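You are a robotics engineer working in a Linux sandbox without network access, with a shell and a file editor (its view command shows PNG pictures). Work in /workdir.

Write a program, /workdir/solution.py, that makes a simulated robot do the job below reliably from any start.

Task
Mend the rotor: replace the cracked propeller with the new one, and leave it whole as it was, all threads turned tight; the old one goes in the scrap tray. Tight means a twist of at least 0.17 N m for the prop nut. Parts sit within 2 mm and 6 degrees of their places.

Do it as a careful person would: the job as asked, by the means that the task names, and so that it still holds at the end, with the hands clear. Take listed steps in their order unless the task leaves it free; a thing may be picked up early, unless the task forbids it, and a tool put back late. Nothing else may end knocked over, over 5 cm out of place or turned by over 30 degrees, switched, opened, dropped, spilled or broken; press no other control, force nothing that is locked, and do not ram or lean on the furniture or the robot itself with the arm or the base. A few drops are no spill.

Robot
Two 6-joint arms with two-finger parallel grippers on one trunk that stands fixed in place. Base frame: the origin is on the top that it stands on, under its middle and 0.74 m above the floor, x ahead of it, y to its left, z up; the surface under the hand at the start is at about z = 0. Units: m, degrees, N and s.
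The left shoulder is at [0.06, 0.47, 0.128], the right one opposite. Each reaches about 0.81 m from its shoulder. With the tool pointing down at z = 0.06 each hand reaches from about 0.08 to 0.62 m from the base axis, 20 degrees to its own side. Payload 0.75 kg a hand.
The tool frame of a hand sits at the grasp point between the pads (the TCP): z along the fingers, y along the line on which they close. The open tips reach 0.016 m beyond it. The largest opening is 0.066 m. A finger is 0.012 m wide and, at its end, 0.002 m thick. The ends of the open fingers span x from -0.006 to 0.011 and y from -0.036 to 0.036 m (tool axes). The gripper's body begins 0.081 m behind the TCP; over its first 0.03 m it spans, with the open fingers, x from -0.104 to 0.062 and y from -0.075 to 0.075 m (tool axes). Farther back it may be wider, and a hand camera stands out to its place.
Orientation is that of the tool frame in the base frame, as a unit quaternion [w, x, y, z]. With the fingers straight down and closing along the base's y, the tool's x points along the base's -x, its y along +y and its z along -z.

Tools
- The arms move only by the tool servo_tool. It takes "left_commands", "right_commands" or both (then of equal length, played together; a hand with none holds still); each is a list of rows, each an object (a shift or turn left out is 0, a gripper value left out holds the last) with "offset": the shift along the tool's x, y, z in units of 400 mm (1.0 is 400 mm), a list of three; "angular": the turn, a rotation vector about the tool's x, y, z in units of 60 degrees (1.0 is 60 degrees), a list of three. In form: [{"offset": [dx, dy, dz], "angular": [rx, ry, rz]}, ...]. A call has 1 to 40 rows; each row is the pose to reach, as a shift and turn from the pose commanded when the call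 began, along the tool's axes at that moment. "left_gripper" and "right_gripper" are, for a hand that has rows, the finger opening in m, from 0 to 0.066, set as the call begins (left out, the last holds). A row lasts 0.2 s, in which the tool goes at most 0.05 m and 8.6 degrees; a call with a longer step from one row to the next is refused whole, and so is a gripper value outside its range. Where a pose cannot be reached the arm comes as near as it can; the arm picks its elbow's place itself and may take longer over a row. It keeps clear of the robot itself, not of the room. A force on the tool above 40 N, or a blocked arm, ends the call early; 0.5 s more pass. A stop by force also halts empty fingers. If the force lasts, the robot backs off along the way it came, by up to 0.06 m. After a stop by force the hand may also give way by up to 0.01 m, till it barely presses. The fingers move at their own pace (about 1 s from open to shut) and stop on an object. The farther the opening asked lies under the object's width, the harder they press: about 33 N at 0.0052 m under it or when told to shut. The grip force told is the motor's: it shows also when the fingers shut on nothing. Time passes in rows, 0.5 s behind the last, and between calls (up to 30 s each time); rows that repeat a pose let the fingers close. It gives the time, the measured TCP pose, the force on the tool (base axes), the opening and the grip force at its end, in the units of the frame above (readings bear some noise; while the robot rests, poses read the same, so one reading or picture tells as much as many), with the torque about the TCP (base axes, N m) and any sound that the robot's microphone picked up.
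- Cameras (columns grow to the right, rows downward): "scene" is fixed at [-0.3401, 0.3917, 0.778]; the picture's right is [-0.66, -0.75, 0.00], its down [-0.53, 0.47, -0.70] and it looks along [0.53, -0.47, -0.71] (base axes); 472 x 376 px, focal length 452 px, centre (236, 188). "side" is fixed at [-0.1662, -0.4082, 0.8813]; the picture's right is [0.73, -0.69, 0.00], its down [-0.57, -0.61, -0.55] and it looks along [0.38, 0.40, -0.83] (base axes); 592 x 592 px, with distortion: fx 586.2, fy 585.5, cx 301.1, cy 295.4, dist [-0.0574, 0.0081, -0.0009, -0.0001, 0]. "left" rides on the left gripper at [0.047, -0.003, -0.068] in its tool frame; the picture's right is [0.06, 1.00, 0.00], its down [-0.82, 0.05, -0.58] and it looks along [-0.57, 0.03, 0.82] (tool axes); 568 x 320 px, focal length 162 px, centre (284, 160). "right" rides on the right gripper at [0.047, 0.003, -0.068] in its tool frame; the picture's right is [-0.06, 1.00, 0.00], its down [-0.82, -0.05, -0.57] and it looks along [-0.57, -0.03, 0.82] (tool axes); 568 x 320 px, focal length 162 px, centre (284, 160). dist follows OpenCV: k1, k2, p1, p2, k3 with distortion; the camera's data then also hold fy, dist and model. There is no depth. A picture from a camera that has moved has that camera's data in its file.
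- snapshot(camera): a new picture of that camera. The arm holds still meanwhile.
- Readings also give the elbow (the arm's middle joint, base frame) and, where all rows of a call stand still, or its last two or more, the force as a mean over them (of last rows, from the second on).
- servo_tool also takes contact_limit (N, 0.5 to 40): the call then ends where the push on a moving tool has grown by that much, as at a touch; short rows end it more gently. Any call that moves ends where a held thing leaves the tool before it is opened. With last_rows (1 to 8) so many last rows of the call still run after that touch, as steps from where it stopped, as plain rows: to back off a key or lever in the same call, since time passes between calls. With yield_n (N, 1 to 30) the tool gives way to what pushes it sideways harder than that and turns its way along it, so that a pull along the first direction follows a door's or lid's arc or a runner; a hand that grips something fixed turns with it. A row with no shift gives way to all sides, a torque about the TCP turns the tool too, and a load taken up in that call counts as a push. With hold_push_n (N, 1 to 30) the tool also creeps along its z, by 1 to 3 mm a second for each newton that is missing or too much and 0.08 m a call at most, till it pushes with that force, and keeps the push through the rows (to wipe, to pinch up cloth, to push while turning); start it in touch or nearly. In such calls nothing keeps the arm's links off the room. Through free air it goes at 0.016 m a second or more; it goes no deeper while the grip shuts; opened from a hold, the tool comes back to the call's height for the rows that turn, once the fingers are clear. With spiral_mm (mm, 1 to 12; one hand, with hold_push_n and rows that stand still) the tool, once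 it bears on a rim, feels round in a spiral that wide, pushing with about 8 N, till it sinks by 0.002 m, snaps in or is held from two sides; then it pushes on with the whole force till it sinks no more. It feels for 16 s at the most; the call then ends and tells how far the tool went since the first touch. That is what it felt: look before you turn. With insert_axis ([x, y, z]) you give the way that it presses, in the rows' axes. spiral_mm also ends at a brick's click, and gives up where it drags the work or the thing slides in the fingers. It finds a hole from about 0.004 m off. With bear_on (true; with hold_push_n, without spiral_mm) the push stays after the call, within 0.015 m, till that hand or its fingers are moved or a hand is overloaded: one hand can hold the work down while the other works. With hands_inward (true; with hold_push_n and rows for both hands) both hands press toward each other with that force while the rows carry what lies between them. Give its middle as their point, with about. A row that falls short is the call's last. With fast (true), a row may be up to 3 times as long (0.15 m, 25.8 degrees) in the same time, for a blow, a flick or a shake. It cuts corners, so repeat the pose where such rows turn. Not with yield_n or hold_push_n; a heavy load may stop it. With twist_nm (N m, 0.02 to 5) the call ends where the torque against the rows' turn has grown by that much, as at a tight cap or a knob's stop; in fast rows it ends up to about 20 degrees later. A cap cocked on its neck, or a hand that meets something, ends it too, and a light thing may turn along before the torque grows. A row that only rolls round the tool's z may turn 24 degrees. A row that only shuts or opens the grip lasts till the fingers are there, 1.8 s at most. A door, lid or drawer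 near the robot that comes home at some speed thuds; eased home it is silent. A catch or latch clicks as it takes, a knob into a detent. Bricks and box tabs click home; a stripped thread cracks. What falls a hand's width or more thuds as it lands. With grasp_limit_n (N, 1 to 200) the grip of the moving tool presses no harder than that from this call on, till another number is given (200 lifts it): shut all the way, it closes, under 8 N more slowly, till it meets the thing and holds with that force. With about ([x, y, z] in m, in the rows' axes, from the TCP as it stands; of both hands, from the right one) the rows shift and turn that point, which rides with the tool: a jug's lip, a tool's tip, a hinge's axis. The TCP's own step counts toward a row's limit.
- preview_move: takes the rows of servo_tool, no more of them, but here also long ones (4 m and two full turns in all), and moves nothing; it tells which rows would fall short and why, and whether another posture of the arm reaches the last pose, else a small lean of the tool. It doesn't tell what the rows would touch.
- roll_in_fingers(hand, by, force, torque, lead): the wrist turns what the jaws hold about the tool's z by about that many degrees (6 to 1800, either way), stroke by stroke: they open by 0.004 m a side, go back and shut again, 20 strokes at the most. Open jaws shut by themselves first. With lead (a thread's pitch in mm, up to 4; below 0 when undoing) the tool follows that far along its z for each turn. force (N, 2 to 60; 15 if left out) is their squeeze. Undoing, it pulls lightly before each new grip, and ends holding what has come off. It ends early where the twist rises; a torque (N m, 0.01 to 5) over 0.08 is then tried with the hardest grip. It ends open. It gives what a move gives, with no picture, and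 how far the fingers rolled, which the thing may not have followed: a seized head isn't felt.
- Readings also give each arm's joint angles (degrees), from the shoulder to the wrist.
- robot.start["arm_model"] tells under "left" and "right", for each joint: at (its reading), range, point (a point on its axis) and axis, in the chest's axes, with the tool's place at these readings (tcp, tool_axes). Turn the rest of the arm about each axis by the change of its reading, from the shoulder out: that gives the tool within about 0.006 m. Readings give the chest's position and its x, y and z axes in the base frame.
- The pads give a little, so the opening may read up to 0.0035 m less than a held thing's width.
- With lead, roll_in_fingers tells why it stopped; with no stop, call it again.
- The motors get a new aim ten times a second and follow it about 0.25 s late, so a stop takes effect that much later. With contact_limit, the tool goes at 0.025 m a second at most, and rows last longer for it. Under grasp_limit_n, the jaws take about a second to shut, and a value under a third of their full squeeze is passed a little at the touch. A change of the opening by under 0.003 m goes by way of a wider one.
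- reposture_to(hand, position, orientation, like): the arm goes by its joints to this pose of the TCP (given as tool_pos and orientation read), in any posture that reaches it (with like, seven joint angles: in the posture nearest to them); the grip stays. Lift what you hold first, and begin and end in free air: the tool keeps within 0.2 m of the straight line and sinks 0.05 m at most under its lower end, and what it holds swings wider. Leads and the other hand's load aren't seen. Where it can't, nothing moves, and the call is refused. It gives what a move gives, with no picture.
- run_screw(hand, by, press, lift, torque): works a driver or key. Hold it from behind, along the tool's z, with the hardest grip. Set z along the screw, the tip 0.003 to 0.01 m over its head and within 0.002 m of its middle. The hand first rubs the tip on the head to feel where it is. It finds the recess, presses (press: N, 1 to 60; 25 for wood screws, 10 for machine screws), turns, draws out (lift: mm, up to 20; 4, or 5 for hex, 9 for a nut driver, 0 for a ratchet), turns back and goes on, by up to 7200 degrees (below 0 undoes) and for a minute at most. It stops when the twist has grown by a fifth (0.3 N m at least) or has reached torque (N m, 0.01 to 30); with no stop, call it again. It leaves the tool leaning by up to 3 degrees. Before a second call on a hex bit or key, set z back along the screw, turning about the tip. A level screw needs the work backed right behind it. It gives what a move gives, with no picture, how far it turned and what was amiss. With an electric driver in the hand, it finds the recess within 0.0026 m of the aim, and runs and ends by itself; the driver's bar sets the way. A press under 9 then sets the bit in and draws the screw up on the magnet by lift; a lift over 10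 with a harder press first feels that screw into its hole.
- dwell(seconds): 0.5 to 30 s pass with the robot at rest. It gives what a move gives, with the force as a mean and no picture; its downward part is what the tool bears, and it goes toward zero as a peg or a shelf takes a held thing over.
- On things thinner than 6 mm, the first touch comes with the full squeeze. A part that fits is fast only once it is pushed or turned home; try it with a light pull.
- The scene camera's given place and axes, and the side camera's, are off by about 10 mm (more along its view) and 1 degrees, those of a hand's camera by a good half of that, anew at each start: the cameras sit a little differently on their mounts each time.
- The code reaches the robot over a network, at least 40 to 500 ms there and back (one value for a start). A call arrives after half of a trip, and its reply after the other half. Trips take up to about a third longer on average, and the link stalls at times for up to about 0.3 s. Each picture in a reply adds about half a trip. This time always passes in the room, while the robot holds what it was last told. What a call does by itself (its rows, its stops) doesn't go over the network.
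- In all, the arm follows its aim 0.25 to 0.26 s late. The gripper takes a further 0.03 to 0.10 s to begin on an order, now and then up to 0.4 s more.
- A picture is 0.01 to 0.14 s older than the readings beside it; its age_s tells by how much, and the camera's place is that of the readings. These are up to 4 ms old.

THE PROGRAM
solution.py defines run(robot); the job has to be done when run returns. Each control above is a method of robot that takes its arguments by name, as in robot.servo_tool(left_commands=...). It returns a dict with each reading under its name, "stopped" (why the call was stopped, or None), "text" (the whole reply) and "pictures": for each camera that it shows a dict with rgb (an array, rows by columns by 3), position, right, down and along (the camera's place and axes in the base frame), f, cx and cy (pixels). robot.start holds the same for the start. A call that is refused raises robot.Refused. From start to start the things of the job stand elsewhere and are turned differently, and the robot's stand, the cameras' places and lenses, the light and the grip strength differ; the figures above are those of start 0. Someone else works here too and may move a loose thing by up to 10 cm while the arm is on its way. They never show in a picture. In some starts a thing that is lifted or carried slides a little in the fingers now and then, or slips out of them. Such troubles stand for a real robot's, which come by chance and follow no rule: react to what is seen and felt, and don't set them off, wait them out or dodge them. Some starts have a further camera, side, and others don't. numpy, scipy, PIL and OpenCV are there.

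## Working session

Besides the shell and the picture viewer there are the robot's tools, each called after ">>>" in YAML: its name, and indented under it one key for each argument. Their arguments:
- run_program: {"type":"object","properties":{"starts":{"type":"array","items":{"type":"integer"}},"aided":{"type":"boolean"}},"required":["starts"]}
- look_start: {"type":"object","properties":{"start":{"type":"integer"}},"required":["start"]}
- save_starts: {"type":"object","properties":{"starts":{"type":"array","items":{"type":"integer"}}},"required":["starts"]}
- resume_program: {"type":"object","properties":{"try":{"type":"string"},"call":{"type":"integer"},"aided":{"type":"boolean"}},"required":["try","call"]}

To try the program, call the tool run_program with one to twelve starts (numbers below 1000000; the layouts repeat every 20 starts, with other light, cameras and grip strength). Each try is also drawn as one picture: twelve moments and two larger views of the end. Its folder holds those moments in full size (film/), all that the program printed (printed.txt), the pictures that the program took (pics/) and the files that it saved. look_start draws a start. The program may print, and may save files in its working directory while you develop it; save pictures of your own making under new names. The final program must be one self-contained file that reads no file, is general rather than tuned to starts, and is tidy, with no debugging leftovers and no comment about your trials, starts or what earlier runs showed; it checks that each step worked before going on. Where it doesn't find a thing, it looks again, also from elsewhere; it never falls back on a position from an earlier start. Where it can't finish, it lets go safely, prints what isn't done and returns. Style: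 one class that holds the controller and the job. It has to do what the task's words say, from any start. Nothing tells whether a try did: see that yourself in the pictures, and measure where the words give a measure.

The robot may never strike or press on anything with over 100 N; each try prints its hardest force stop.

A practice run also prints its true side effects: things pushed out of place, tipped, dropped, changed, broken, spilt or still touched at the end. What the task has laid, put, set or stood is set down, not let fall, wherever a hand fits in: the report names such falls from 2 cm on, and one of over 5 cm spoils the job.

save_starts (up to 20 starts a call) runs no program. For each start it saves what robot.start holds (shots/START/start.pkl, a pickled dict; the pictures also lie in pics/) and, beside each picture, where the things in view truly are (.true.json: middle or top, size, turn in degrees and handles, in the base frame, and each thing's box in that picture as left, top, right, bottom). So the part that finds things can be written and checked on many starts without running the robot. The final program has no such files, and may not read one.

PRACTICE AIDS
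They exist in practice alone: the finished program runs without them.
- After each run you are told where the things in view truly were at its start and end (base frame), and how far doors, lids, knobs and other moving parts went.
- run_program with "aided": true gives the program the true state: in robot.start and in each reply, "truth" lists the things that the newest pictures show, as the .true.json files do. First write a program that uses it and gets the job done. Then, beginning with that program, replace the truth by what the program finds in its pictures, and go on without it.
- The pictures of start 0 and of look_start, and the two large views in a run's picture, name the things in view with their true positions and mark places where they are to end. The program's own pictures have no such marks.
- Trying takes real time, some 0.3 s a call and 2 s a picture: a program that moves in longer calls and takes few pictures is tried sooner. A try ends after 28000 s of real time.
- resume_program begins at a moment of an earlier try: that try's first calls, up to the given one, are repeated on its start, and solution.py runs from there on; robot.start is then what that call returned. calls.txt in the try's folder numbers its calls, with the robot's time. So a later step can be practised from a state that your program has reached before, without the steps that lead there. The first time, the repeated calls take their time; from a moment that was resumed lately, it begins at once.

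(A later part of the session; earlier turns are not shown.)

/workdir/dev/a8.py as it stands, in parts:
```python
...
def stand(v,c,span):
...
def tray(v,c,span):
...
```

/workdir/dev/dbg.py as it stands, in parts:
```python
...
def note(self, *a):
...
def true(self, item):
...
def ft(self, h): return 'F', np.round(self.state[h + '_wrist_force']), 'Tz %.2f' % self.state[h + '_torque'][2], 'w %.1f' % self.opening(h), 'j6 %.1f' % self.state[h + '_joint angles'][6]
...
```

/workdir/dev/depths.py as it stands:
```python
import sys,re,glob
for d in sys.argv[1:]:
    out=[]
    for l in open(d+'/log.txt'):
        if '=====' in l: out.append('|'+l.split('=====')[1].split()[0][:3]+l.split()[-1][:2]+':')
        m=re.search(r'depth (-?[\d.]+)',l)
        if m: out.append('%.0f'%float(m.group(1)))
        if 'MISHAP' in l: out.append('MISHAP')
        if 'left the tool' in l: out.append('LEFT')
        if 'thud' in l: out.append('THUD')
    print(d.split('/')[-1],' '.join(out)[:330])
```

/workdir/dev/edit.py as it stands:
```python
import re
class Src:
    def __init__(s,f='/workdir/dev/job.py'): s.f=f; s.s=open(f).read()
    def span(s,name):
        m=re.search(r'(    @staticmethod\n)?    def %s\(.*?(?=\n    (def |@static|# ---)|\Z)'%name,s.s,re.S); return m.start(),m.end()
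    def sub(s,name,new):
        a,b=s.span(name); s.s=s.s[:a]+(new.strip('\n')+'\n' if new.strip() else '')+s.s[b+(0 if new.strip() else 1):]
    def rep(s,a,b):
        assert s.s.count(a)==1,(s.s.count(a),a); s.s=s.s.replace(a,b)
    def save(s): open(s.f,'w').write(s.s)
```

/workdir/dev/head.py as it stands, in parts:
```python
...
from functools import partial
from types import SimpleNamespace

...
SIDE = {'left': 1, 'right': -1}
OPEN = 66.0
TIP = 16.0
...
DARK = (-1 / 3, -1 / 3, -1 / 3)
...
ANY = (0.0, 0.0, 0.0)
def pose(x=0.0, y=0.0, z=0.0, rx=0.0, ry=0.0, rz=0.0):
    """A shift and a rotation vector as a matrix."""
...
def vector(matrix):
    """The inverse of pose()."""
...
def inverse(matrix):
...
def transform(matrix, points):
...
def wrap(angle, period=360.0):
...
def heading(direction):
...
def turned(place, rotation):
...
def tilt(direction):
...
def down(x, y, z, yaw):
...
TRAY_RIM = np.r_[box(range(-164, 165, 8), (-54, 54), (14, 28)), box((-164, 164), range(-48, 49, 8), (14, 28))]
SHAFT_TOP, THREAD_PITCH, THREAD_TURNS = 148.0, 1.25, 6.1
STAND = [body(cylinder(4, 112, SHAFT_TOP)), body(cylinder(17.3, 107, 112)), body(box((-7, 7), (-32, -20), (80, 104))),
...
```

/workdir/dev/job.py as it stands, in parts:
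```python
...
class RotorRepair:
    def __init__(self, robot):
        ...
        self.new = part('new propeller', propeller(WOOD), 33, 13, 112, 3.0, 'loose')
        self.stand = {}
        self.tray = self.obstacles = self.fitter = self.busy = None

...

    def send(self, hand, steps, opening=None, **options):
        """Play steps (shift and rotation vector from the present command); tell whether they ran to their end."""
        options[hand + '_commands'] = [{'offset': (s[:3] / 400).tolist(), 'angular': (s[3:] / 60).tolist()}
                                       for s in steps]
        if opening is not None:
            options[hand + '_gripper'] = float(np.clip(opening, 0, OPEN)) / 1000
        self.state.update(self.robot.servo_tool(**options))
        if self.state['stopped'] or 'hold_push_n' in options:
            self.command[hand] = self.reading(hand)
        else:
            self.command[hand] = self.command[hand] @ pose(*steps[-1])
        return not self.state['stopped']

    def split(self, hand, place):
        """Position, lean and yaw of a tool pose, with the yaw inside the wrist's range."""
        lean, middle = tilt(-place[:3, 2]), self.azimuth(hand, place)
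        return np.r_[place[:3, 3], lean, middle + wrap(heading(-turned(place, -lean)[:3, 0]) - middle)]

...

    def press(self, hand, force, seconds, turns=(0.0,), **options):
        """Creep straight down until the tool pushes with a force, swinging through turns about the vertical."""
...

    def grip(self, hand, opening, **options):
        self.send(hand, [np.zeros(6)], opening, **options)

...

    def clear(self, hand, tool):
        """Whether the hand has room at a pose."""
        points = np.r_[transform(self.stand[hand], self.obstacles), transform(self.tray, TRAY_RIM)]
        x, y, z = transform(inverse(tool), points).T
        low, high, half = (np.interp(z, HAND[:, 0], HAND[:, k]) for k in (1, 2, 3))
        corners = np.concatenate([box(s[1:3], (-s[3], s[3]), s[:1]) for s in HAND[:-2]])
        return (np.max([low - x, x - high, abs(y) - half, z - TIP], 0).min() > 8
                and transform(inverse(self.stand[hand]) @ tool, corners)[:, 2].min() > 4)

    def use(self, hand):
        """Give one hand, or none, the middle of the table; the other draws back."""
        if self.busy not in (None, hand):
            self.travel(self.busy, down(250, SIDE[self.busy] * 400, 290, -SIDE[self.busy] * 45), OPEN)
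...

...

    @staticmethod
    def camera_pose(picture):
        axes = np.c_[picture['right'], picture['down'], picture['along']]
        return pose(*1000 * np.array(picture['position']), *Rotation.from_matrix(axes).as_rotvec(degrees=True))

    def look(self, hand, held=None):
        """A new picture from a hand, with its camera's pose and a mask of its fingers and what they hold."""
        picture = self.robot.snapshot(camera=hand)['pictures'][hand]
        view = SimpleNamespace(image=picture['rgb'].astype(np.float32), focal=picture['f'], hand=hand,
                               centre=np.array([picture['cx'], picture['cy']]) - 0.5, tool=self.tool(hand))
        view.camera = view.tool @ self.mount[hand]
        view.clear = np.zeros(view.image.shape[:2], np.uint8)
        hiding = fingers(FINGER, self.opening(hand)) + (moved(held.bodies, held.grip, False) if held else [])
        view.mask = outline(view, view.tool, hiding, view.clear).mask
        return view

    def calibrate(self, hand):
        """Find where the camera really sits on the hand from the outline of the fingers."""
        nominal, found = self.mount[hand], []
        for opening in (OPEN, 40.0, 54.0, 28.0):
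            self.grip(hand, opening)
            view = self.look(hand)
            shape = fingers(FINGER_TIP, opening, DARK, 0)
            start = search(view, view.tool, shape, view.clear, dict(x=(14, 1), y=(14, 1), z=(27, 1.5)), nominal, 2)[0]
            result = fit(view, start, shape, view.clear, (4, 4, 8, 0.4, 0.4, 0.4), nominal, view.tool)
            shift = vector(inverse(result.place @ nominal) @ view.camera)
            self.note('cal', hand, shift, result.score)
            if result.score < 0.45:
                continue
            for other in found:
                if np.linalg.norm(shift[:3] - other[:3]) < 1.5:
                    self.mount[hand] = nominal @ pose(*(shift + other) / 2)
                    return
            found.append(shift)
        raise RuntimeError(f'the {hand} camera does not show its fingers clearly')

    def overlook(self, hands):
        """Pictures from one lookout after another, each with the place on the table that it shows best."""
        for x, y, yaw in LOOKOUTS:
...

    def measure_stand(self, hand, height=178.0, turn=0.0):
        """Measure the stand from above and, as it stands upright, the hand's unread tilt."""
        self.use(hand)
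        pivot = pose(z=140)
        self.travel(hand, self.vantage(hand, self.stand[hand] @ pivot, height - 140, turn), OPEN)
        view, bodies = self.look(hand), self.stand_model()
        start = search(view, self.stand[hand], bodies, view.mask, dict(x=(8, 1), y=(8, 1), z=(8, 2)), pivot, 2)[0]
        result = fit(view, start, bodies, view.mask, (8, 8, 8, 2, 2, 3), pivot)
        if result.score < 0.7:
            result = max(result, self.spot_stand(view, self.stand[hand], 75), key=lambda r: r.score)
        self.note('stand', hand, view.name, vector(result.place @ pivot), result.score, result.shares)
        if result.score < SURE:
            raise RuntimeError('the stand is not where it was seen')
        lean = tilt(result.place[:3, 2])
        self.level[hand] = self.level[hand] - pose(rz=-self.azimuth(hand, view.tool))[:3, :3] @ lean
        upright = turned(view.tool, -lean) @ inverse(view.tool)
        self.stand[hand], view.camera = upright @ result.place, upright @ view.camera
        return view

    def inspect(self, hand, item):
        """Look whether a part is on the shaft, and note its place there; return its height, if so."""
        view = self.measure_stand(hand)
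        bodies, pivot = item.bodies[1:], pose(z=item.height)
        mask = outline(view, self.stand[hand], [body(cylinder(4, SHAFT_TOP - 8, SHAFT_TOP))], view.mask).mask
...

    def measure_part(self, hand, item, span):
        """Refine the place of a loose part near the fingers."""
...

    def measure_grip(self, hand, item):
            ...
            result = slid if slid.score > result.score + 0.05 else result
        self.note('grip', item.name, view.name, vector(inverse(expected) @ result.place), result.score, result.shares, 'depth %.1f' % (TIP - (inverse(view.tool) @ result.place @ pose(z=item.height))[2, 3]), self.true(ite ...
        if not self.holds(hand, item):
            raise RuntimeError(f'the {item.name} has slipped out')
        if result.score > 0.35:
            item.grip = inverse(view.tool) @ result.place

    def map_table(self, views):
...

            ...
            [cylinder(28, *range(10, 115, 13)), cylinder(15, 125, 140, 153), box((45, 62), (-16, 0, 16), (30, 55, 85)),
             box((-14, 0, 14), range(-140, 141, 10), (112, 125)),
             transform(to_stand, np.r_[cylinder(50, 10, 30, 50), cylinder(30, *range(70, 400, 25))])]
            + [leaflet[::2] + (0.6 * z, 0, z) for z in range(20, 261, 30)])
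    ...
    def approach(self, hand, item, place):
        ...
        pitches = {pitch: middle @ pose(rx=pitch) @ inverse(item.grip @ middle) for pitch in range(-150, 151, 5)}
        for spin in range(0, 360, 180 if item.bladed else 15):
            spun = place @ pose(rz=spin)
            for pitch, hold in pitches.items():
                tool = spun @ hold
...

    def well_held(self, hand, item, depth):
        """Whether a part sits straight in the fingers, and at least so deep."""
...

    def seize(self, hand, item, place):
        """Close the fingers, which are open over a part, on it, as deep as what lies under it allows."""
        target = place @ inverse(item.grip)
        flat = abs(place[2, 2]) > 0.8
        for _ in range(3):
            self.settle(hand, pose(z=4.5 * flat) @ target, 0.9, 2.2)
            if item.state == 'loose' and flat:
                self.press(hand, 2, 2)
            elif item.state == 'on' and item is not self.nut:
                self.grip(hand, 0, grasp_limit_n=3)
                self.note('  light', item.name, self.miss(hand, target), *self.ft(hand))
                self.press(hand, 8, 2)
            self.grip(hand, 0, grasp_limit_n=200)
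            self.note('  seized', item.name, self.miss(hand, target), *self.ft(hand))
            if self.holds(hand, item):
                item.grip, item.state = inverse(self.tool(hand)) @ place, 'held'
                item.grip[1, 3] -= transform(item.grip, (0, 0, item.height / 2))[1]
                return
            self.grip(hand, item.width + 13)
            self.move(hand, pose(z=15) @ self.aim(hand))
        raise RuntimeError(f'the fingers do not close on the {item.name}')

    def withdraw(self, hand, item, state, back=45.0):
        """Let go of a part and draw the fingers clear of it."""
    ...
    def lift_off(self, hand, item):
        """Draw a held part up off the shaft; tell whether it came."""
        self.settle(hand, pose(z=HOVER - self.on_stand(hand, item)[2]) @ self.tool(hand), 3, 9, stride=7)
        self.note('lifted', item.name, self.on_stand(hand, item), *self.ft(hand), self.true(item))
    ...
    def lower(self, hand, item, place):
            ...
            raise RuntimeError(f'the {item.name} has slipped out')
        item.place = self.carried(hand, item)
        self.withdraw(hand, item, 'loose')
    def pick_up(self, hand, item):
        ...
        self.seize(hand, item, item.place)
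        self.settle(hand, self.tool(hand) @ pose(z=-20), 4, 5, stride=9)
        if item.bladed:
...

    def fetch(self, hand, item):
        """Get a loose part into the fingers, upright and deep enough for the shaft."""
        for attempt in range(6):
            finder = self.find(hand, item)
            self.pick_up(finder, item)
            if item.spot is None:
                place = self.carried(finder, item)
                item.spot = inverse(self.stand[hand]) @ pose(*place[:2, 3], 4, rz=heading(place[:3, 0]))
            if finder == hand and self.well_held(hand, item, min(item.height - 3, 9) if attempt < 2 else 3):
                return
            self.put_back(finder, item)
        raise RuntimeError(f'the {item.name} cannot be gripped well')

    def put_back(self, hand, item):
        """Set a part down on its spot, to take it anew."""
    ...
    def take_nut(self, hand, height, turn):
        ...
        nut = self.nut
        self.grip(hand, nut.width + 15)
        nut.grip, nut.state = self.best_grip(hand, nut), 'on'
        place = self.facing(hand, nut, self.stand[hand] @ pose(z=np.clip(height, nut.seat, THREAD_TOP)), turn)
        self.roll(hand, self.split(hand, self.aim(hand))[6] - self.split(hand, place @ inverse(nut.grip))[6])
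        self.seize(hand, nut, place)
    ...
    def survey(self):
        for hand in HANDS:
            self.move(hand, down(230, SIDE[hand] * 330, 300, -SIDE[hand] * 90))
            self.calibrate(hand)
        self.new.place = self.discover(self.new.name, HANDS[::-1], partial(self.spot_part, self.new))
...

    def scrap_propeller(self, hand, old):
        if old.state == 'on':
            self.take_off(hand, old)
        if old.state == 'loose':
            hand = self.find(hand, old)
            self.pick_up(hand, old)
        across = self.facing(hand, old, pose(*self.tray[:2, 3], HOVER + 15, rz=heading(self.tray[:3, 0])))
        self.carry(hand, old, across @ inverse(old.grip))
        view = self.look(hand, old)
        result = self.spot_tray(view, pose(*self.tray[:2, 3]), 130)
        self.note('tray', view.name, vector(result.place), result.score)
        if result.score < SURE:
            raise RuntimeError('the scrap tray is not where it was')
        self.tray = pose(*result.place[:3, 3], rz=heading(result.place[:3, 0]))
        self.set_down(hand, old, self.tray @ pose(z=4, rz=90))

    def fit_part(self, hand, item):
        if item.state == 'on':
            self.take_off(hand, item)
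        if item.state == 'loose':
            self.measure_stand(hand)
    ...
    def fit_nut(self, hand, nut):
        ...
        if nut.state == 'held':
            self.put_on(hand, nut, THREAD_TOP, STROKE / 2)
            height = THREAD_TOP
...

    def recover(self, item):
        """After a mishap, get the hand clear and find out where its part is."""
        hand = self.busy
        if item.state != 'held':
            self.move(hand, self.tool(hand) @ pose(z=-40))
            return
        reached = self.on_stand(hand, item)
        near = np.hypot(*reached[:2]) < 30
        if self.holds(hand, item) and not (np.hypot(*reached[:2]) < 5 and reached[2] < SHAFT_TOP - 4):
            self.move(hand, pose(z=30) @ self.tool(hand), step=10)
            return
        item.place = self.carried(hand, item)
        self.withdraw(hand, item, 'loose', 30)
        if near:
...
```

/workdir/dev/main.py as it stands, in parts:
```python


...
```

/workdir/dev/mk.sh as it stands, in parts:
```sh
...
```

```bash
cd /workdir/dev; cp job.py job_v2.py; python3 - <<'EOF'
from edit import Src
S=Src()
S.rep("""        self.stand = {}
""","""        self.parts = self.nut, self.washer, self.old, self.new
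        self.stand = {}
""")
S.sub('send','''
    def send(self, hand, steps, opening=None, **options):
        """Play steps (shift and rotation vector from the present command); tell whether they ran to their end."""
        options[hand + '_commands'] = [{'offset': (s[:3] / 400).tolist(), 'angular': (s[3:] / 60).tolist()}
                                       for s in steps]
        if opening is not None:
            options[hand + '_gripper'] = float(np.clip(opening, 0, OPEN)) / 1000
        self.state.update(self.robot.servo_tool(**options))
        if self.state['stopped'] or 'hold_push_n' in options:
            self.command[hand] = self.reading(hand)
        else:
            self.command[hand] = self.command[hand] @ pose(*steps[-1])
        for item in self.parts:
            if item.state == 'held' and not self.holds(hand, item):
                raise RuntimeError(f'the {item.name} has slipped out of the fingers')
        return not self.state['stopped']
''')
S.rep('''    def press(self, hand, force''','''    def rise(self, hand, height, across, along, stride=9.0):
        """Go straight up from rest; first take up the shoulder's friction, which would drag the hand inward."""
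        target = pose(z=height) @ self.tool(hand)
        hinge = pose(*self.shoulder[hand], rz=self.azimuth(hand, target))
        self.move(hand, hinge @ pose(ry=-1.8) @ inverse(hinge) @ self.aim(hand))
        self.settle(hand, target, across, along, stride)

    def press(self, hand, force''')
S.sub('clear','''
    def clear(self, hand, tool):
        """Whether the hand has room at a pose."""
        blades = [BLADES] * ('on' in (self.old.state, self.new.state))
        points = np.r_[transform(self.stand[hand], np.concatenate([self.obstacles] + blades)),
                       transform(self.tray, TRAY_RIM)]
        x, y, z = transform(inverse(tool), points).T
        low, high, half = (np.interp(z, HAND[:, 0], HAND[:, k]) for k in (1, 2, 3))
        corners = np.concatenate([box(s[1:3], (-s[3], s[3]), s[:1]) for s in HAND[:-2]])
        return (np.max([low - x, x - high, abs(y) - half, z - TIP], 0).min() > 8
                and transform(inverse(self.stand[hand]) @ tool, corners)[:, 2].min() > 4)
''')
S.rep("""             box((-14, 0, 14), range(-140, 141, 10), (112, 125)),
""","")
S.sub('calibrate','''
    def calibrate(self, hand):
        """Find where the camera really sits on the hand from the outline of the fingers."""
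        nominal, found = self.mount[hand], []
        for (x, y, yaw), opening in product(LOOKOUTS[:3], (OPEN, 40.0, 54.0, 28.0)):
            self.move(hand, down(x, SIDE[hand] * y, 300, SIDE[hand] * yaw))
            self.grip(hand, opening)
            view = self.look(hand)
            shape = fingers(FINGER_TIP, opening, DARK, 0)
            start = search(view, view.tool, shape, view.clear, dict(x=(14, 1), y=(14, 1), z=(27, 1.5)), nominal, 2)[0]
            result = fit(view, start, shape, view.clear, (4, 4, 8, 0.4, 0.4, 0.4), nominal, view.tool)
            shift = vector(inverse(result.place @ nominal) @ view.camera)
            self.note('cal', hand, shift, result.score)
            if result.score < 0.45:
                continue
            for other in found:
                if np.linalg.norm(shift[:3] - other[:3]) < 1.5:
                    self.mount[hand] = nominal @ pose(*(shift + other) / 2)
                    return
            found.append(shift)
        raise RuntimeError(f'the {hand} camera does not show its fingers clearly')
''')
S.rep("""            self.move(hand, down(230, SIDE[hand] * 330, 300, -SIDE[hand] * 90))
""","")
S.sub('measure_stand','''
    def measure_stand(self, hand, height=178.0, turn=0.0):
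        """Measure the stand from above and, as it stands upright, the hand's unread tilt."""
        self.use(hand)
        bodies, pivot = self.stand_model(), pose(z=140)
        for higher, swing in ((0, 0), (25, 35), (60, -35)):
            self.travel(hand, self.vantage(hand, self.stand[hand] @ pivot, height + higher - 140, turn + swing), OPEN)
            view = self.look(hand)
            start = search(view, self.stand[hand], bodies, view.mask, dict(x=(8, 1), y=(8, 1), z=(8, 2)), pivot, 2)[0]
            result = fit(view, start, bodies, view.mask, (8, 8, 8, 2, 2, 3), pivot)
            if result.score < 0.7:
                result = max(result, self.spot_stand(view, self.stand[hand], 75), key=lambda r: r.score)
            self.note('stand', hand, view.name, vector(result.place @ pivot), result.score, result.shares)
            if result.score > SURE:
                break
        else:
            raise RuntimeError('the stand is not where it was seen')
        lean = tilt(result.place[:3, 2])
        self.level[hand] = self.level[hand] - pose(rz=-self.azimuth(hand, view.tool))[:3, :3] @ lean
        upright = turned(view.tool, -lean) @ inverse(view.tool)
        self.stand[hand], view.camera = upright @ result.place, upright @ view.camera
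        return view
''')
S.rep("""        if not self.holds(hand, item):
            raise RuntimeError(f'the {item.name} has slipped out')
        if result.score > 0.35:""","""        if result.score > 0.35:""")
S.rep("'depth %.1f' % (TIP - (inverse(view.tool) @ result.place @ pose(z=item.height))[2, 3])","'depth %.1f' % (item.height - transform(inverse(result.place) @ view.tool, (4, 0, TIP))[2])")
S.sub('well_held','''
    @staticmethod
    def depth(item):
        """How far the fingertips reach down the side of a held part."""
        return item.height - transform(inverse(item.grip), (4, 0, TIP))[2]

    def over_shaft(self, hand, item):
        """The foot of the stand, spun so that the hand can bring a part over it in its present grip; or None."""
        options = []
        for spin in range(90, 450, 180 if item.bladed else 15):
            place = self.stand[hand] @ pose(rz=spin - 90)
            tool = place @ pose(z=HOVER) @ inverse(item.grip)
            wrist = abs(self.split(hand, tool)[6] - self.azimuth(hand, tool))
            if tool[2, 2] < -0.87 and wrist < 165 and self.reaches(hand, pose(z=-10) @ tool):
                options.append((wrist, place))
        return min(options, key=lambda o: o[0])[1] if options else None
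''')
S.rep("""        for spin in range(90, 450, 180 if item.bladed else 15):
            place = self.stand[hand] @ pose(rz=spin - 90)
""","""        for spin in range(0, 360, 180 if item.bladed else 15):
            place = self.stand[hand] @ pose(rz=spin)
""")
S.sub('seize','''
    def seize(self, hand, item, place):
        """Close the fingers, which are open over a part, on it, as deep as what lies under it allows."""
        target = place @ inverse(item.grip)
        flat = abs(place[2, 2]) > 0.8
        self.settle(hand, pose(z=4.5 * flat) @ target, 0.9, 2.2)
        if item.state == 'loose' and flat:
            self.press(hand, 2, 2)
        elif item.state == 'on' and item is not self.nut:
            self.grip(hand, 0, grasp_limit_n=3)
            self.note('  light', item.name, self.miss(hand, target), *self.ft(hand))
            self.press(hand, 8, 2)
        if not self.grip(hand, 0, grasp_limit_n=200):
            self.grip(hand, 0)
        self.note('  seized', item.name, self.miss(hand, target), *self.ft(hand))
        if not self.holds(hand, item):
            self.withdraw(hand, item, item.state, 25)
            raise RuntimeError(f'the fingers do not close on the {item.name}')
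        item.grip, item.state = inverse(self.tool(hand)) @ place, 'held'
        item.grip[1, 3] -= transform(item.grip, (0, 0, item.height / 2))[1]
''')
S.rep("""        self.send(hand, [np.zeros(6)], opening, **options)""","""        return self.send(hand, [np.zeros(6)], opening, **options)""")
S.sub('withdraw','''
    def withdraw(self, hand, item, state, height=45.0):
        """Let go of a part and lift the fingers clear of it."""
        item.state = state
        self.grip(hand, item.width + 16)
        self.rise(hand, height, 4, height / 2, 12)
''')
S.rep("""        self.settle(hand, pose(z=HOVER - self.on_stand(hand, item)[2]) @ self.tool(hand), 3, 9, stride=7)""","""        self.rise(hand, HOVER - self.on_stand(hand, item)[2], 3, 9, 7)""")
S.rep("""        if not self.holds(hand, item):
            raise RuntimeError(f'the {item.name} has slipped out')
        item.place = self.carried""","""        item.place = self.carried""")
S.rep("""        self.settle(hand, self.tool(hand) @ pose(z=-20), 4, 5, stride=9)""","""        self.rise(hand, 20, 4, 5)""")
S.sub('fetch','''
    def fetch(self, hand, item):
        """Get a loose part into the fingers, straight and deep enough for the shaft."""
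        for share in (0.55, 0.4, 0.3, 0.3):
            finder = self.find(hand, item)
            self.pick_up(finder, item)
            if item.spot is None:
                place = self.carried(finder, item)
                item.spot = inverse(self.stand[hand]) @ pose(*place[:2, 3], 4, rz=heading(place[:3, 0]))
            if finder == hand and self.depth(item) > share * item.height and self.over_shaft(hand, item) is not None:
                return
            self.put_back(finder, item)
        raise RuntimeError(f'the {item.name} cannot be gripped well')
''')
S.sub('put_on','''
    def put_on(self, hand, item, height):
        """Thread a held part on to the shaft until its underside is at a height."""
        foot = self.over_shaft(hand, item)
        if foot is not None:
            self.carry(hand, item, foot @ pose(z=HOVER) @ inverse(item.grip))
            foot = self.over_shaft(hand, item)
        if foot is None:
            self.put_back(hand, item)
            raise RuntimeError(f'the {item.name} has turned in the fingers')
        self.settle(hand, foot @ pose(z=SHAFT_TOP + 6) @ inverse(item.grip), 0.6, 3.5)
        self.note('  over', self.on_stand(hand, item), self.true(item))
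        if np.hypot(*self.on_stand(hand, item)[:2]) > 2:
            raise RuntimeError(f'the {item.name} does not come over the shaft')
        self.press(hand, 4, 4)
        self.note('  pushed', self.on_stand(hand, item), *self.ft(hand), self.true(item), self.look(hand).name)
        if self.on_stand(hand, item)[2] > SHAFT_TOP - 4:
            self.press(hand, 8, 2, spiral_mm=3)
            self.note('  SPIRAL', self.on_stand(hand, item), *self.ft(hand), self.true(item), self.look(hand).name)
        for _ in range(2):
            if height + 2 + max(0, self.depth(item) - item.height) < self.on_stand(hand, item)[2] < SHAFT_TOP - 4:
                self.press(hand, 6, 5, (0, 6, -6, 6, -6, 0))
                self.note('  WIGGLED', self.on_stand(hand, item), *self.ft(hand), self.true(item), self.look(hand).name)
        if not self.on_shaft(hand, item):
            raise RuntimeError(f'the {item.name} does not go on to the shaft')
''')
S.rep('''    def seize(self''','''    def on_shaft(self, hand, item):
        x, y, z = self.on_stand(hand, item)[:3]
        return np.hypot(x, y) < 5 and z < SHAFT_TOP - 4

    def seize(self''')
S.rep("""        self.grip(hand, nut.width + 15)
        nut.grip, nut.state = self.best_grip(hand, nut), 'on'
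""","""        nut.grip, nut.state = self.best_grip(hand, nut), 'on'
        self.grip(hand, nut.width + 15)
""")
S.rep("self.put_on(hand, nut, THREAD_TOP, STROKE / 2)","self.put_on(hand, nut, THREAD_TOP)")
S.sub('scrap_propeller','''
    def scrap_propeller(self, hand, old):
        if old.state == 'on':
            self.take_off(hand, old)
        if old.state == 'loose':
            hand = self.find(hand, old)
            self.pick_up(hand, old)
        across = self.facing(hand, old, pose(*self.tray[:2, 3], HOVER + 15, rz=heading(self.tray[:3, 0])))
        self.carry(hand, old, across @ inverse(old.grip))
        self.measure_tray(self.look(hand, old))
        self.set_down(hand, old, self.tray @ pose(z=4, rz=90))
        self.travel(hand, self.vantage(hand, self.tray, 200, wrap(heading(self.tray[:3, 1]) - self.azimuth(hand, self.tray), 180)), OPEN)
        view = self.look(hand)
        self.measure_tray(view)
        found = self.spot_part(old, view, pose(*old.place[:2, 3], 4), 30)
        tips = transform(inverse(self.tray) @ found.place, [(0, -140, 6), (0, 140, 6)])
        self.note('in tray', view.name, vector(found.place), found.score, found.shares, tips.ravel(), self.true(old))
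        if found.score < SURE or (abs(tips) > (162, 52, 32)).any():
            raise RuntimeError('the cracked propeller does not lie in the scrap tray')
''')
S.rep('''    def measure_part(self''','''    def measure_tray(self, view):
        result = self.spot_tray(view, pose(*self.tray[:2, 3]), 130)
        self.note('tray', view.name, vector(result.place), result.score)
        if result.score < SURE:
            raise RuntimeError('the scrap tray is not where it was')
        self.tray = pose(*result.place[:3, 3], rz=heading(result.place[:3, 0]))

    def measure_part(self''')
S.sub('recover','''
    def recover(self, item):
        """After a mishap, get the hand clear and find out where its part is."""
        hand = self.busy
        if item.state == 'held' and (self.on_shaft(hand, item) or not self.holds(hand, item)):
            item.place = self.carried(hand, item)
            near = np.hypot(*self.on_stand(hand, item)[:2]) < 40
            self.withdraw(hand, item, 'loose', 30)
            if near:
                self.inspect(hand, item)
        else:
            self.move(hand, pose(z=30) @ self.tool(hand), step=10)
''')
S.save()
H=Src('/workdir/dev/head.py')
H.rep("SHAFT_TOP, THREAD_PITCH","BLADES = box((-14, 0, 14), range(-140, 141, 10), (112, 125))\nSHAFT_TOP, THREAD_PITCH")
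H.rep("from types import","from itertools import product\nfrom types import")
H.save()
EOF
grep -n "WARM\|NOT_RED" head.py job.py
```

```text
head.py:27:WARM = (1.5, 0.5, -2.0)
head.py:30:NOT_RED = (-1.0, 1.0, 0.0)
head.py:248:NUT = [body(cylinder(4.33, 19), DARK, 0), body(cylinder(14.5, 3.2, 19), WARM)]
job.py:31:        self.old = part('cracked propeller', propeller(WARM), 33, 13, 112, 3.0, 'on')
```

```bash
cd /workdir/dev; python3 - <<'EOF'
from edit import Src
S=Src()
S.rep("""        if found.score < SURE or (abs(tips) > (162, 52, 32)).any():
""","""        if False and (found.score < SURE or (abs(tips) > (162, 52, 32)).any()):
""")
S.rep("""        found = self.spot_part(old, view""","""        old.bodies = propeller(ANY)
        found = self.spot_part(old, view""")
S.save()
EOF
./mk.sh head.py job.py dbg.py main.py
```

```text
(no output)
```

>>> run_program:
  starts: [7,1,12,13,14,15,16,18,19,33]
  aided: true

```text
start 7: the program ran to its end; ended at 548 s after 362 calls; force stops 0; side effects: none; picture: runs/021_start7/film.png
truly, at the start (base frame, m): new propeller middle [0.158, -0.248, 0.013], turned -64.0 degrees; prop washer middle [0.2, -0.04, 0.13], turned -90.0 degrees; prop nut middle [0.2, -0.04, 0.144], turned -90.0 degrees; cracked propeller middle [0.2, -0.04, 0.119], turned -90.0 degrees; scrap tray top [0.255, 0.21, 0.004], turned -90.0 degrees; leaflet middle [0.467, -0.16, 0.133], turned -95.0 degrees; scrap tray middle [0.255, 0.21, 0.014], turned -90.0 degrees; peg board middle [0.148, -0.301, 0.008], turned -106.0 degrees
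truly, at the end (base frame, m): new propeller middle [0.2, -0.04, 0.119], turned -90.0 degrees; prop washer middle [0.2, -0.04, 0.13], turned -107.0 degrees; prop nut middle [0.2, -0.04, 0.144], turned 138.0 degrees; cracked propeller middle [0.25, 0.212, 0.011], turned 3.0 degrees; scrap tray top [0.255, 0.21, 0.004], turned -90.0 degrees; peg board middle [0.152, -0.299, 0.008], turned -106.0 degrees; scrap tray middle [0.255, 0.21, 0.014], turned -90.0 degrees; leaflet middle [0.467, -0.16, 0.133], turned -95.0 degrees

start 1: the program ran to its end; ended at 544 s after 367 calls; force stops 0; side effects: none; picture: runs/021_start1/film.png
truly, at the start (base frame, m): new propeller middle [0.215, -0.311, 0.012], turned -57.0 degrees; prop washer middle [0.25, 0.01, 0.13], turned -90.0 degrees; prop nut middle [0.25, 0.01, 0.144], turned -90.0 degrees; cracked propeller middle [0.25, 0.01, 0.119], turned -90.0 degrees; scrap tray top [0.305, 0.26, 0.004], turned -90.0 degrees; leaflet middle [0.516, -0.077, 0.133], turned -93.0 degrees; peg board middle [0.254, -0.269, 0.008], turned -65.0 degrees; scrap tray middle [0.305, 0.26, 0.014], turned -90.0 degrees
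truly, at the end (base frame, m): new propeller middle [0.25, 0.01, 0.119], turned -90.0 degrees; prop washer middle [0.25, 0.01, 0.13], turned -108.0 degrees; prop nut middle [0.25, 0.01, 0.144], turned 137.0 degrees; cracked propeller middle [0.306, 0.256, 0.011], turned 0.0 degrees; scrap tray top [0.305, 0.26, 0.004], turned -90.0 degrees; peg board middle [0.254, -0.269, 0.008], turned -64.0 degrees; scrap tray middle [0.305, 0.26, 0.014], turned -90.0 degrees

start 12: the program ran to its end; ended at 541 s after 363 calls; force stops 0; side effects: none; picture: runs/021_start12/film.png
truly, at the start (base frame, m): new propeller middle [0.312, -0.254, 0.013], turned -180.0 degrees; prop washer middle [0.3, -0.04, 0.13], turned -90.0 degrees; prop nut middle [0.3, -0.04, 0.144], turned -90.0 degrees; cracked propeller middle [0.3, -0.04, 0.119], turned -90.0 degrees; scrap tray top [0.355, 0.21, 0.004], turned -90.0 degrees; scrap tray middle [0.355, 0.21, 0.014], turned -90.0 degrees; peg board middle [0.316, -0.329, 0.008], turned -74.0 degrees; leaflet middle [0.639, -0.159, 0.133], turned -95.0 degrees
truly, at the end (base frame, m): new propeller middle [0.3, -0.04, 0.119], turned -90.0 degrees; prop washer middle [0.3, -0.04, 0.13], turned -86.0 degrees; prop nut middle [0.3, -0.04, 0.144], turned 153.0 degrees; cracked propeller middle [0.363, 0.212, 0.011], turned -1.0 degrees; scrap tray top [0.355, 0.217, 0.004], turned -90.0 degrees; peg board middle [0.315, -0.324, 0.008], turned -75.0 degrees; scrap tray middle [0.355, 0.217, 0.014], turned -90.0 degrees

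start 13: the program ran to its end; ended at 553 s after 360 calls; force stops 0; side effects: none; picture: runs/021_start13/film.png
truly, at the start (base frame, m): new propeller middle [0.195, -0.284, 0.007], turned -97.0 degrees; prop washer middle [0.3, 0.06, 0.13], turned -90.0 degrees; prop nut middle [0.3, 0.06, 0.144], turned -90.0 degrees; cracked propeller middle [0.3, 0.06, 0.119], turned -90.0 degrees; scrap tray top [0.355, 0.31, 0.004], turned -90.0 degrees; peg board middle [0.33, -0.18, 0.008], turned -90.0 degrees; scrap tray middle [0.355, 0.31, 0.014], turned -90.0 degrees; leaflet middle [0.572, -0.137, 0.133], turned -111.0 degrees
truly, at the end (base frame, m): new propeller middle [0.3, 0.06, 0.119], turned -90.0 degrees; prop washer middle [0.3, 0.06, 0.13], turned -91.0 degrees; prop nut middle [0.3, 0.06, 0.144], turned 138.0 degrees; cracked propeller middle [0.352, 0.301, 0.011], turned 0.0 degrees; scrap tray top [0.356, 0.303, 0.004], turned -90.0 degrees; scrap tray middle [0.356, 0.303, 0.014], turned -90.0 degrees; peg board middle [0.33, -0.18, 0.008], turned -90.0 degrees

start 14: the program ran to its end; ended at 537 s after 353 calls; force stops 0; side effects: none; picture: runs/021_start14/film.png
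truly, at the start (base frame, m): new propeller middle [0.323, -0.377, 0.007], turned -4.0 degrees; prop washer middle [0.25, 0.01, 0.13], turned -90.0 degrees; prop nut middle [0.25, 0.01, 0.144], turned -90.0 degrees; cracked propeller middle [0.25, 0.01, 0.119], turned -90.0 degrees; scrap tray top [0.305, 0.26, 0.004], turned -90.0 degrees; peg board middle [0.28, -0.23, 0.008], turned -90.0 degrees; scrap tray middle [0.305, 0.26, 0.014], turned -90.0 degrees; leaflet middle [0.607, -0.018, 0.133], turned -88.0 degrees
truly, at the end (base frame, m): new propeller middle [0.25, 0.01, 0.119], turned 89.0 degrees; prop washer middle [0.25, 0.01, 0.13], turned -84.0 degrees; prop nut middle [0.25, 0.01, 0.144], turned 148.0 degrees; cracked propeller middle [0.3, 0.259, 0.011], turned 0.0 degrees; scrap tray top [0.305, 0.26, 0.004], turned -90.0 degrees; scrap tray middle [0.305, 0.26, 0.014], turned -90.0 degrees; peg board middle [0.28, -0.23, 0.008], turned -90.0 degrees

start 15: the program ran to its end; ended at 601 s after 375 calls; force stops 0; side effects: none; picture: runs/021_start15/film.png
truly, at the start (base frame, m): new propeller middle [0.221, -0.252, 0.013], turned 136.0 degrees; prop washer middle [0.15, 0.01, 0.13], turned -90.0 degrees; prop nut middle [0.15, 0.01, 0.144], turned -90.0 degrees; cracked propeller middle [0.15, 0.01, 0.119], turned -90.0 degrees; scrap tray top [0.205, 0.26, 0.004], turned -90.0 degrees; leaflet middle [0.471, -0.135, 0.133], turned -87.0 degrees; peg board middle [0.201, -0.186, 0.008], turned -95.0 degrees; scrap tray middle [0.205, 0.26, 0.014], turned -90.0 degrees
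truly, at the end (base frame, m): new propeller middle [0.15, 0.01, 0.119], turned 90.0 degrees; prop washer middle [0.15, 0.01, 0.13], turned -95.0 degrees; prop nut middle [0.15, 0.01, 0.144], turned 139.0 degrees; cracked propeller middle [0.204, 0.256, 0.011], turned -2.0 degrees; scrap tray top [0.205, 0.26, 0.004], turned -90.0 degrees; scrap tray middle [0.205, 0.26, 0.014], turned -90.0 degrees; peg board middle [0.198, -0.188, 0.008], turned -95.0 degrees; leaflet middle [0.471, -0.135, 0.133], turned -87.0 degrees

start 16: the program ran to its end; ended at 532 s after 367 calls; force stops 0; side effects: none; picture: runs/021_start16/film.png
truly, at the start (base frame, m): new propeller middle [0.245, -0.204, 0.01], turned 114.0 degrees; prop washer middle [0.15, 0.01, 0.13], turned -90.0 degrees; prop nut middle [0.15, 0.01, 0.144], turned -90.0 degrees; cracked propeller middle [0.15, 0.01, 0.119], turned -90.0 degrees; scrap tray top [0.205, 0.26, 0.004], turned -90.0 degrees; leaflet middle [0.462, -0.12, 0.133], turned -93.0 degrees; scrap tray middle [0.205, 0.26, 0.014], turned -90.0 degrees; peg board middle [0.18, -0.23, 0.008], turned -90.0 degrees
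truly, at the end (base frame, m): new propeller middle [0.15, 0.01, 0.119], turned 91.0 degrees; prop washer middle [0.15, 0.01, 0.13], turned -108.0 degrees; prop nut middle [0.15, 0.01, 0.144], turned 122.0 degrees; cracked propeller middle [0.206, 0.259, 0.011], turned 1.0 degrees; scrap tray top [0.205, 0.26, 0.004], turned -90.0 degrees; scrap tray middle [0.205, 0.26, 0.014], turned -90.0 degrees; peg board middle [0.18, -0.23, 0.008], turned -90.0 degrees; leaflet middle [0.462, -0.12, 0.133], turned -93.0 degrees

start 18: the program ran to its end; ended at 548 s after 384 calls; force stops 0; side effects: none; picture: runs/021_start18/film.png
truly, at the start (base frame, m): new propeller middle [0.134, -0.208, 0.013], turned 56.0 degrees; prop washer middle [0.15, 0.01, 0.13], turned -90.0 degrees; prop nut middle [0.15, 0.01, 0.144], turned -90.0 degrees; cracked propeller middle [0.15, 0.01, 0.119], turned -90.0 degrees; scrap tray top [0.205, 0.26, 0.004], turned -90.0 degrees; leaflet middle [0.465, -0.056, 0.133], turned -83.0 degrees; scrap tray middle [0.205, 0.26, 0.014], turned -90.0 degrees; peg board middle [0.117, -0.241, 0.008], turned -83.0 degrees
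truly, at the end (base frame, m): new propeller middle [0.15, 0.01, 0.119], turned 89.0 degrees; prop washer middle [0.15, 0.01, 0.13], turned -98.0 degrees; prop nut middle [0.15, 0.01, 0.144], turned 126.0 degrees; cracked propeller middle [0.207, 0.259, 0.011], turned -1.0 degrees; scrap tray top [0.205, 0.26, 0.004], turned -90.0 degrees; scrap tray middle [0.205, 0.26, 0.014], turned -90.0 degrees; peg board middle [0.112, -0.238, 0.008], turned -83.0 degrees; leaflet middle [0.465, -0.056, 0.133], turned -83.0 degrees

start 19: the program ran to its end; ended at 716 s after 379 calls; force stops 0; side effects: none; picture: runs/021_start19/film.png
truly, at the start (base frame, m): new propeller middle [0.0, -0.274, 0.007], turned 79.0 degrees; prop washer middle [0.15, 0.01, 0.13], turned -90.0 degrees; prop nut middle [0.15, 0.01, 0.144], turned -90.0 degrees; cracked propeller middle [0.15, 0.01, 0.119], turned -90.0 degrees; scrap tray top [0.205, 0.26, 0.004], turned -90.0 degrees; leaflet middle [0.406, -0.159, 0.133], turned -98.0 degrees; peg board middle [0.18, -0.23, 0.008], turned -90.0 degrees; scrap tray middle [0.205, 0.26, 0.014], turned -90.0 degrees
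truly, at the end (base frame, m): new propeller middle [0.15, 0.01, 0.119], turned 90.0 degrees; prop washer middle [0.15, 0.01, 0.13], turned -108.0 degrees; prop nut middle [0.15, 0.01, 0.144], turned 140.0 degrees; cracked propeller middle [0.204, 0.258, 0.011], turned 0.0 degrees; scrap tray top [0.205, 0.26, 0.004], turned -90.0 degrees; scrap tray middle [0.205, 0.26, 0.014], turned -90.0 degrees; peg board middle [0.18, -0.23, 0.008], turned -90.0 degrees; leaflet middle [0.406, -0.159, 0.133], turned -98.0 degrees

start 33: the program ran to its end; ended at 529 s after 368 calls; force stops 0; side effects: none; picture: runs/021_start33/film.png
truly, at the start (base frame, m): new propeller middle [0.195, -0.284, 0.007], turned -97.0 degrees; prop washer middle [0.3, 0.06, 0.13], turned -90.0 degrees; prop nut middle [0.3, 0.06, 0.144], turned -90.0 degrees; cracked propeller middle [0.3, 0.06, 0.119], turned -90.0 degrees; scrap tray top [0.355, 0.31, 0.004], turned -90.0 degrees; peg board middle [0.33, -0.18, 0.008], turned -90.0 degrees; leaflet middle [0.572, -0.137, 0.133], turned -111.0 degrees; scrap tray middle [0.355, 0.31, 0.014], turned -90.0 degrees
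truly, at the end (base frame, m): new propeller middle [0.3, 0.06, 0.119], turned -90.0 degrees; prop washer middle [0.3, 0.06, 0.13], turned -91.0 degrees; prop nut middle [0.3, 0.06, 0.144], turned 144.0 degrees; cracked propeller middle [0.356, 0.302, 0.011], turned 0.0 degrees; scrap tray top [0.355, 0.303, 0.004], turned -90.0 degrees; scrap tray middle [0.355, 0.303, 0.014], turned -90.0 degrees; peg board middle [0.33, -0.18, 0.008], turned -90.0 degrees
```

```bash
cd /workdir; python3 dev/depths.py runs/021_start*; for d in runs/021_start*; do echo "--- $d"; grep -E "MISHAP|TEXT|STOP|UNSETTLED|SPIRAL|WIGGLED|twists|in tray" $d/log.txt | grep -v "torque grew" | cut -c1-250 | head -12; done
```

```text
021_start1 |remnu: 13 13 |remwa: 7 6 7 |scrpr: 12 12 12 12 12 12 12 12 |fitpr: 10 10 10 10 10 |fitwa: 7 6 6 |fitnu: 17 17 17
021_start12 |remnu: 12 12 |remwa: 8 8 8 |scrpr: 12 12 12 12 12 13 13 14 |fitpr: 13 12 12 12 13 |fitwa: 8 7 8 |fitnu: 17 17 17
021_start13 |remnu: 16 16 |remwa: 8 8 8 |scrpr: 12 13 13 13 13 13 13 12 |fitpr: 10 10 11 10 10 |fitwa: 8 8 8 |fitnu: 18 18 18
021_start14 |remnu: 12 12 |remwa: 6 6 6 |scrpr: 11 11 12 11 11 11 11 11 |fitpr: 13 13 10 10 10 |fitwa: 6 6 6 |fitnu: 16 16 16
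021_start15 |remnu: 13 13 |remwa: 8 8 8 |scrpr: 13 13 13 13 13 13 13 13 13 |fitpr: 12 12 12 13 13 |fitwa: 8 7 7 |fitnu: 17 17 17
021_start16 |remnu: 11 10 |remwa: 9 8 8 |scrpr: 13 13 13 13 13 13 14 14 13 |fitpr: 10 10 10 10 10 |fitwa: 8 8 8 |fitnu: 18 18 18
021_start18 |remnu: 14 14 |remwa: 3 8 8 |scrpr: 13 13 13 13 13 13 13 13 13 |fitpr: 12 12 11 12 13 |fitwa: 7 7 7 |fitnu: 18 18 18
021_start19 |remnu: 15 15 |remwa: 8 8 8 |scrpr: 13 13 9 8 8 8 8 9 9 8 |fitpr: 12 12 12 12 12 |fitwa: 8 8 8 |fitnu: 18 18 18
021_start33 |remnu: 15 16 |remwa: 9 9 9 |scrpr: 13 13 14 13 13 15 15 14 |fitpr: 9 9 10 10 10 |fitwa: 9 9 9 |fitnu: 19 18 18
021_start7 |remnu: 14 14 |remwa: 8 8 8 |scrpr: 13 13 13 13 13 13 13 13 |fitpr: 11 11 10 12 12 |fitwa: 8 8 8 |fitnu: 18 18 18
--- runs/021_start1
[175 258s] in tray v030 [308.4  256.22   2.4   -1.14   0.36  92.43] 0.90 [1.   1.   1.   0.   0.   0.6  0.89 0.97] [ 141.2    -2.31   13.   -138.78   -4.4    10.7 ] true(306,256,11 y0 t0)
[357 530s]   twists [0.25 0.21 0.17 0.28 0.3  0.32 0.35 0.33] true(250,10,144 y137 t0)
--- runs/021_start12
[159 250s] in tray v030 [358.23 204.36   5.48  -0.71   1.03  86.58] 0.92 [1.   1.   1.   0.   0.   0.91 0.9  0.92] [ 149.71   -7.37   10.25 -130.21   -0.86   11.08] true(363,212,11 y-1 t0)
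[353 528s]   twists [0.25 0.3  0.36 0.36 0.38] true(300,-40,144 y153 t0)
--- runs/021_start13
[165 259s] in tray v030 [355.27 306.77   2.77  -0.76   0.2   89.82] 0.92 [1.   1.   1.   0.   0.   0.73 0.92 0.95] [ 138.69    0.59   11.93 -141.3     0.35   10.18] true(352,301,11 y0 t0)
[350 541s]   twists [0.23 0.27 0.31 0.31 0.26 0.25 0.19 0.2  0.29 0.36 0.34 0.37] true(300,60,144 y138 t0)
--- runs/021_start14
[163 252s] in tray v030 [301.09 262.33   4.58  -1.28   0.86  89.71] 0.92 [1.   0.98 1.   0.   0.   0.79 0.9  0.95] [ 139.59    1.56   13.7  -140.41    1.14   12.38] true(300,259,11 y0 t0)
[343 524s]   twists [0.12 0.2  0.37 0.37 0.35] true(250,10,144 y148 t0)
--- runs/021_start15
[184 288s] in tray v031 [201.36 255.32   2.64  -0.73   0.51  90.13] 0.92 [1.   1.   1.   0.   0.   0.61 0.91 0.98] [ 140.51   -7.87   12.13 -139.25    3.7    11.44] true(204,256,11 y-2 t0)
[228 354s]   WIGGLED [ -0.05  -0.29 113.83  -0.12   0.33   0.77] F [ 0. -2.  7.] Tz 0.05 w 31.9 j6 -16.5 true(150,10,119 y90 t1) v042
[365 587s]   twists [0.17 0.19 0.26 0.28 0.29 0.34 0.34 0.37] true(150,10,144 y139 t0)
--- runs/021_start16
[175 254s] in tray v031 [207.71 257.89   2.82  -1.07   1.48  94.75] 0.96 [1.   1.   1.   0.   0.   0.93 0.97 0.96] [ 143.71    4.51    9.87 -136.21   -2.01   11.44] true(206,259,11 y1 t0)
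[357 520s]   twists [0.18 0.21 0.27 0.27 0.26 0.3  0.36 0.34 0.37] true(150,10,144 y122 t0)
--- runs/021_start18
[168 243s] in tray v031 [206.3  257.38   1.64  -1.21   1.01  91.07] 0.93 [0.82 1.   1.   0.   0.   0.86 0.9  0.97] [ 145.19   -0.5    11.07 -134.79    2.99   10.51] true(207,259,11 y-1 t0)
[215 302s]   WIGGLED [  0.37  -0.11 114.4    0.22  -0.36   0.52] F [ 2.  1. 17.] Tz 0.11 w 31.7 j6 -11.4 true(150,10,119 y89 t1) v042
[217 308s]   WIGGLED [  0.46  -0.63 114.41   0.14  -0.43   0.36] F [ -2. -12.   7.] Tz 0.05 w 31.7 j6 -11.1 true(150,10,119 y89 t0) v043
[374 536s]   twists [0.16 0.22 0.22 0.25 0.28 0.32 0.32 0.36] true(150,10,144 y126 t0)
--- runs/021_start19
[174 329s] in tray v032 [203.63 257.88   3.77  -0.96   1.06  94.6 ] 0.94 [1.   1.   1.   0.   0.   0.92 0.91 0.95] [ 138.14   -1.47   10.62 -141.85   -2.8    11.17] true(204,258,11 y0 t0)
   [264] TEXT the left tool went since the first touch: [-0.0009, 0.0023, -0.0231] | stopped in row 10 (left hand): it sank and bears again, or is held from two sides; the commanded pose is now the measured one
[265 486s]   SPIRAL [  0.13   0.29 123.08   0.02   2.35 179.73] F [-0.  4. -1.] Tz 0.01 w 29.8 j6 -7.6 true(150,10,130 y-108 t0) v052
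[369 700s]   twists [0.19 0.25 0.25 0.3  0.27 0.35 0.33 0.25 0.2  0.16 0.23 0.31 0.35 0.35] true(150,10,144 y139 t0)
--- runs/021_start33
[163 241s] in tray v030 [358.94 307.27   2.65  -1.46   1.23  89.89] 0.94 [1.   1.   1.   0.   0.   0.89 0.9  0.97] [ 139.55   -2.36   10.07 -140.44   -2.15    9.35] true(356,302,11 y0 t0)
[358 518s]   twists [0.26 0.22 0.18 0.19 0.24 0.32 0.28 0.33 0.33 0.38] true(300,60,144 y144 t0)
--- runs/021_start7
[165 252s] in tray v030 [256.24 212.24   3.26  -0.72   0.36  90.23] 0.93 [1.   1.   1.   0.   0.   0.78 0.92 0.97] [ 137.93   10.54   11.54 -141.75   -2.74   10.43] true(250,212,11 y3 t0)
[204 308s]   WIGGLED [ -0.39  -1.12 114.08   0.15   0.09   0.19] F [-1. -7.  2.] Tz 0.07 w 32.0 j6 -15.3 true(200,-40,119 y-90 t0) v041
[206 314s]   WIGGLED [ -0.28  -1.09 114.07   0.23   0.01   0.03] F [ 0. -2.  6.] Tz 0.05 w 31.8 j6 -15.2 true(200,-40,119 y-90 t0) v042
[354 536s]   twists [0.15 0.22 0.29 0.3  0.33 0.36 0.34] true(200,-40,144 y138 t0)
```

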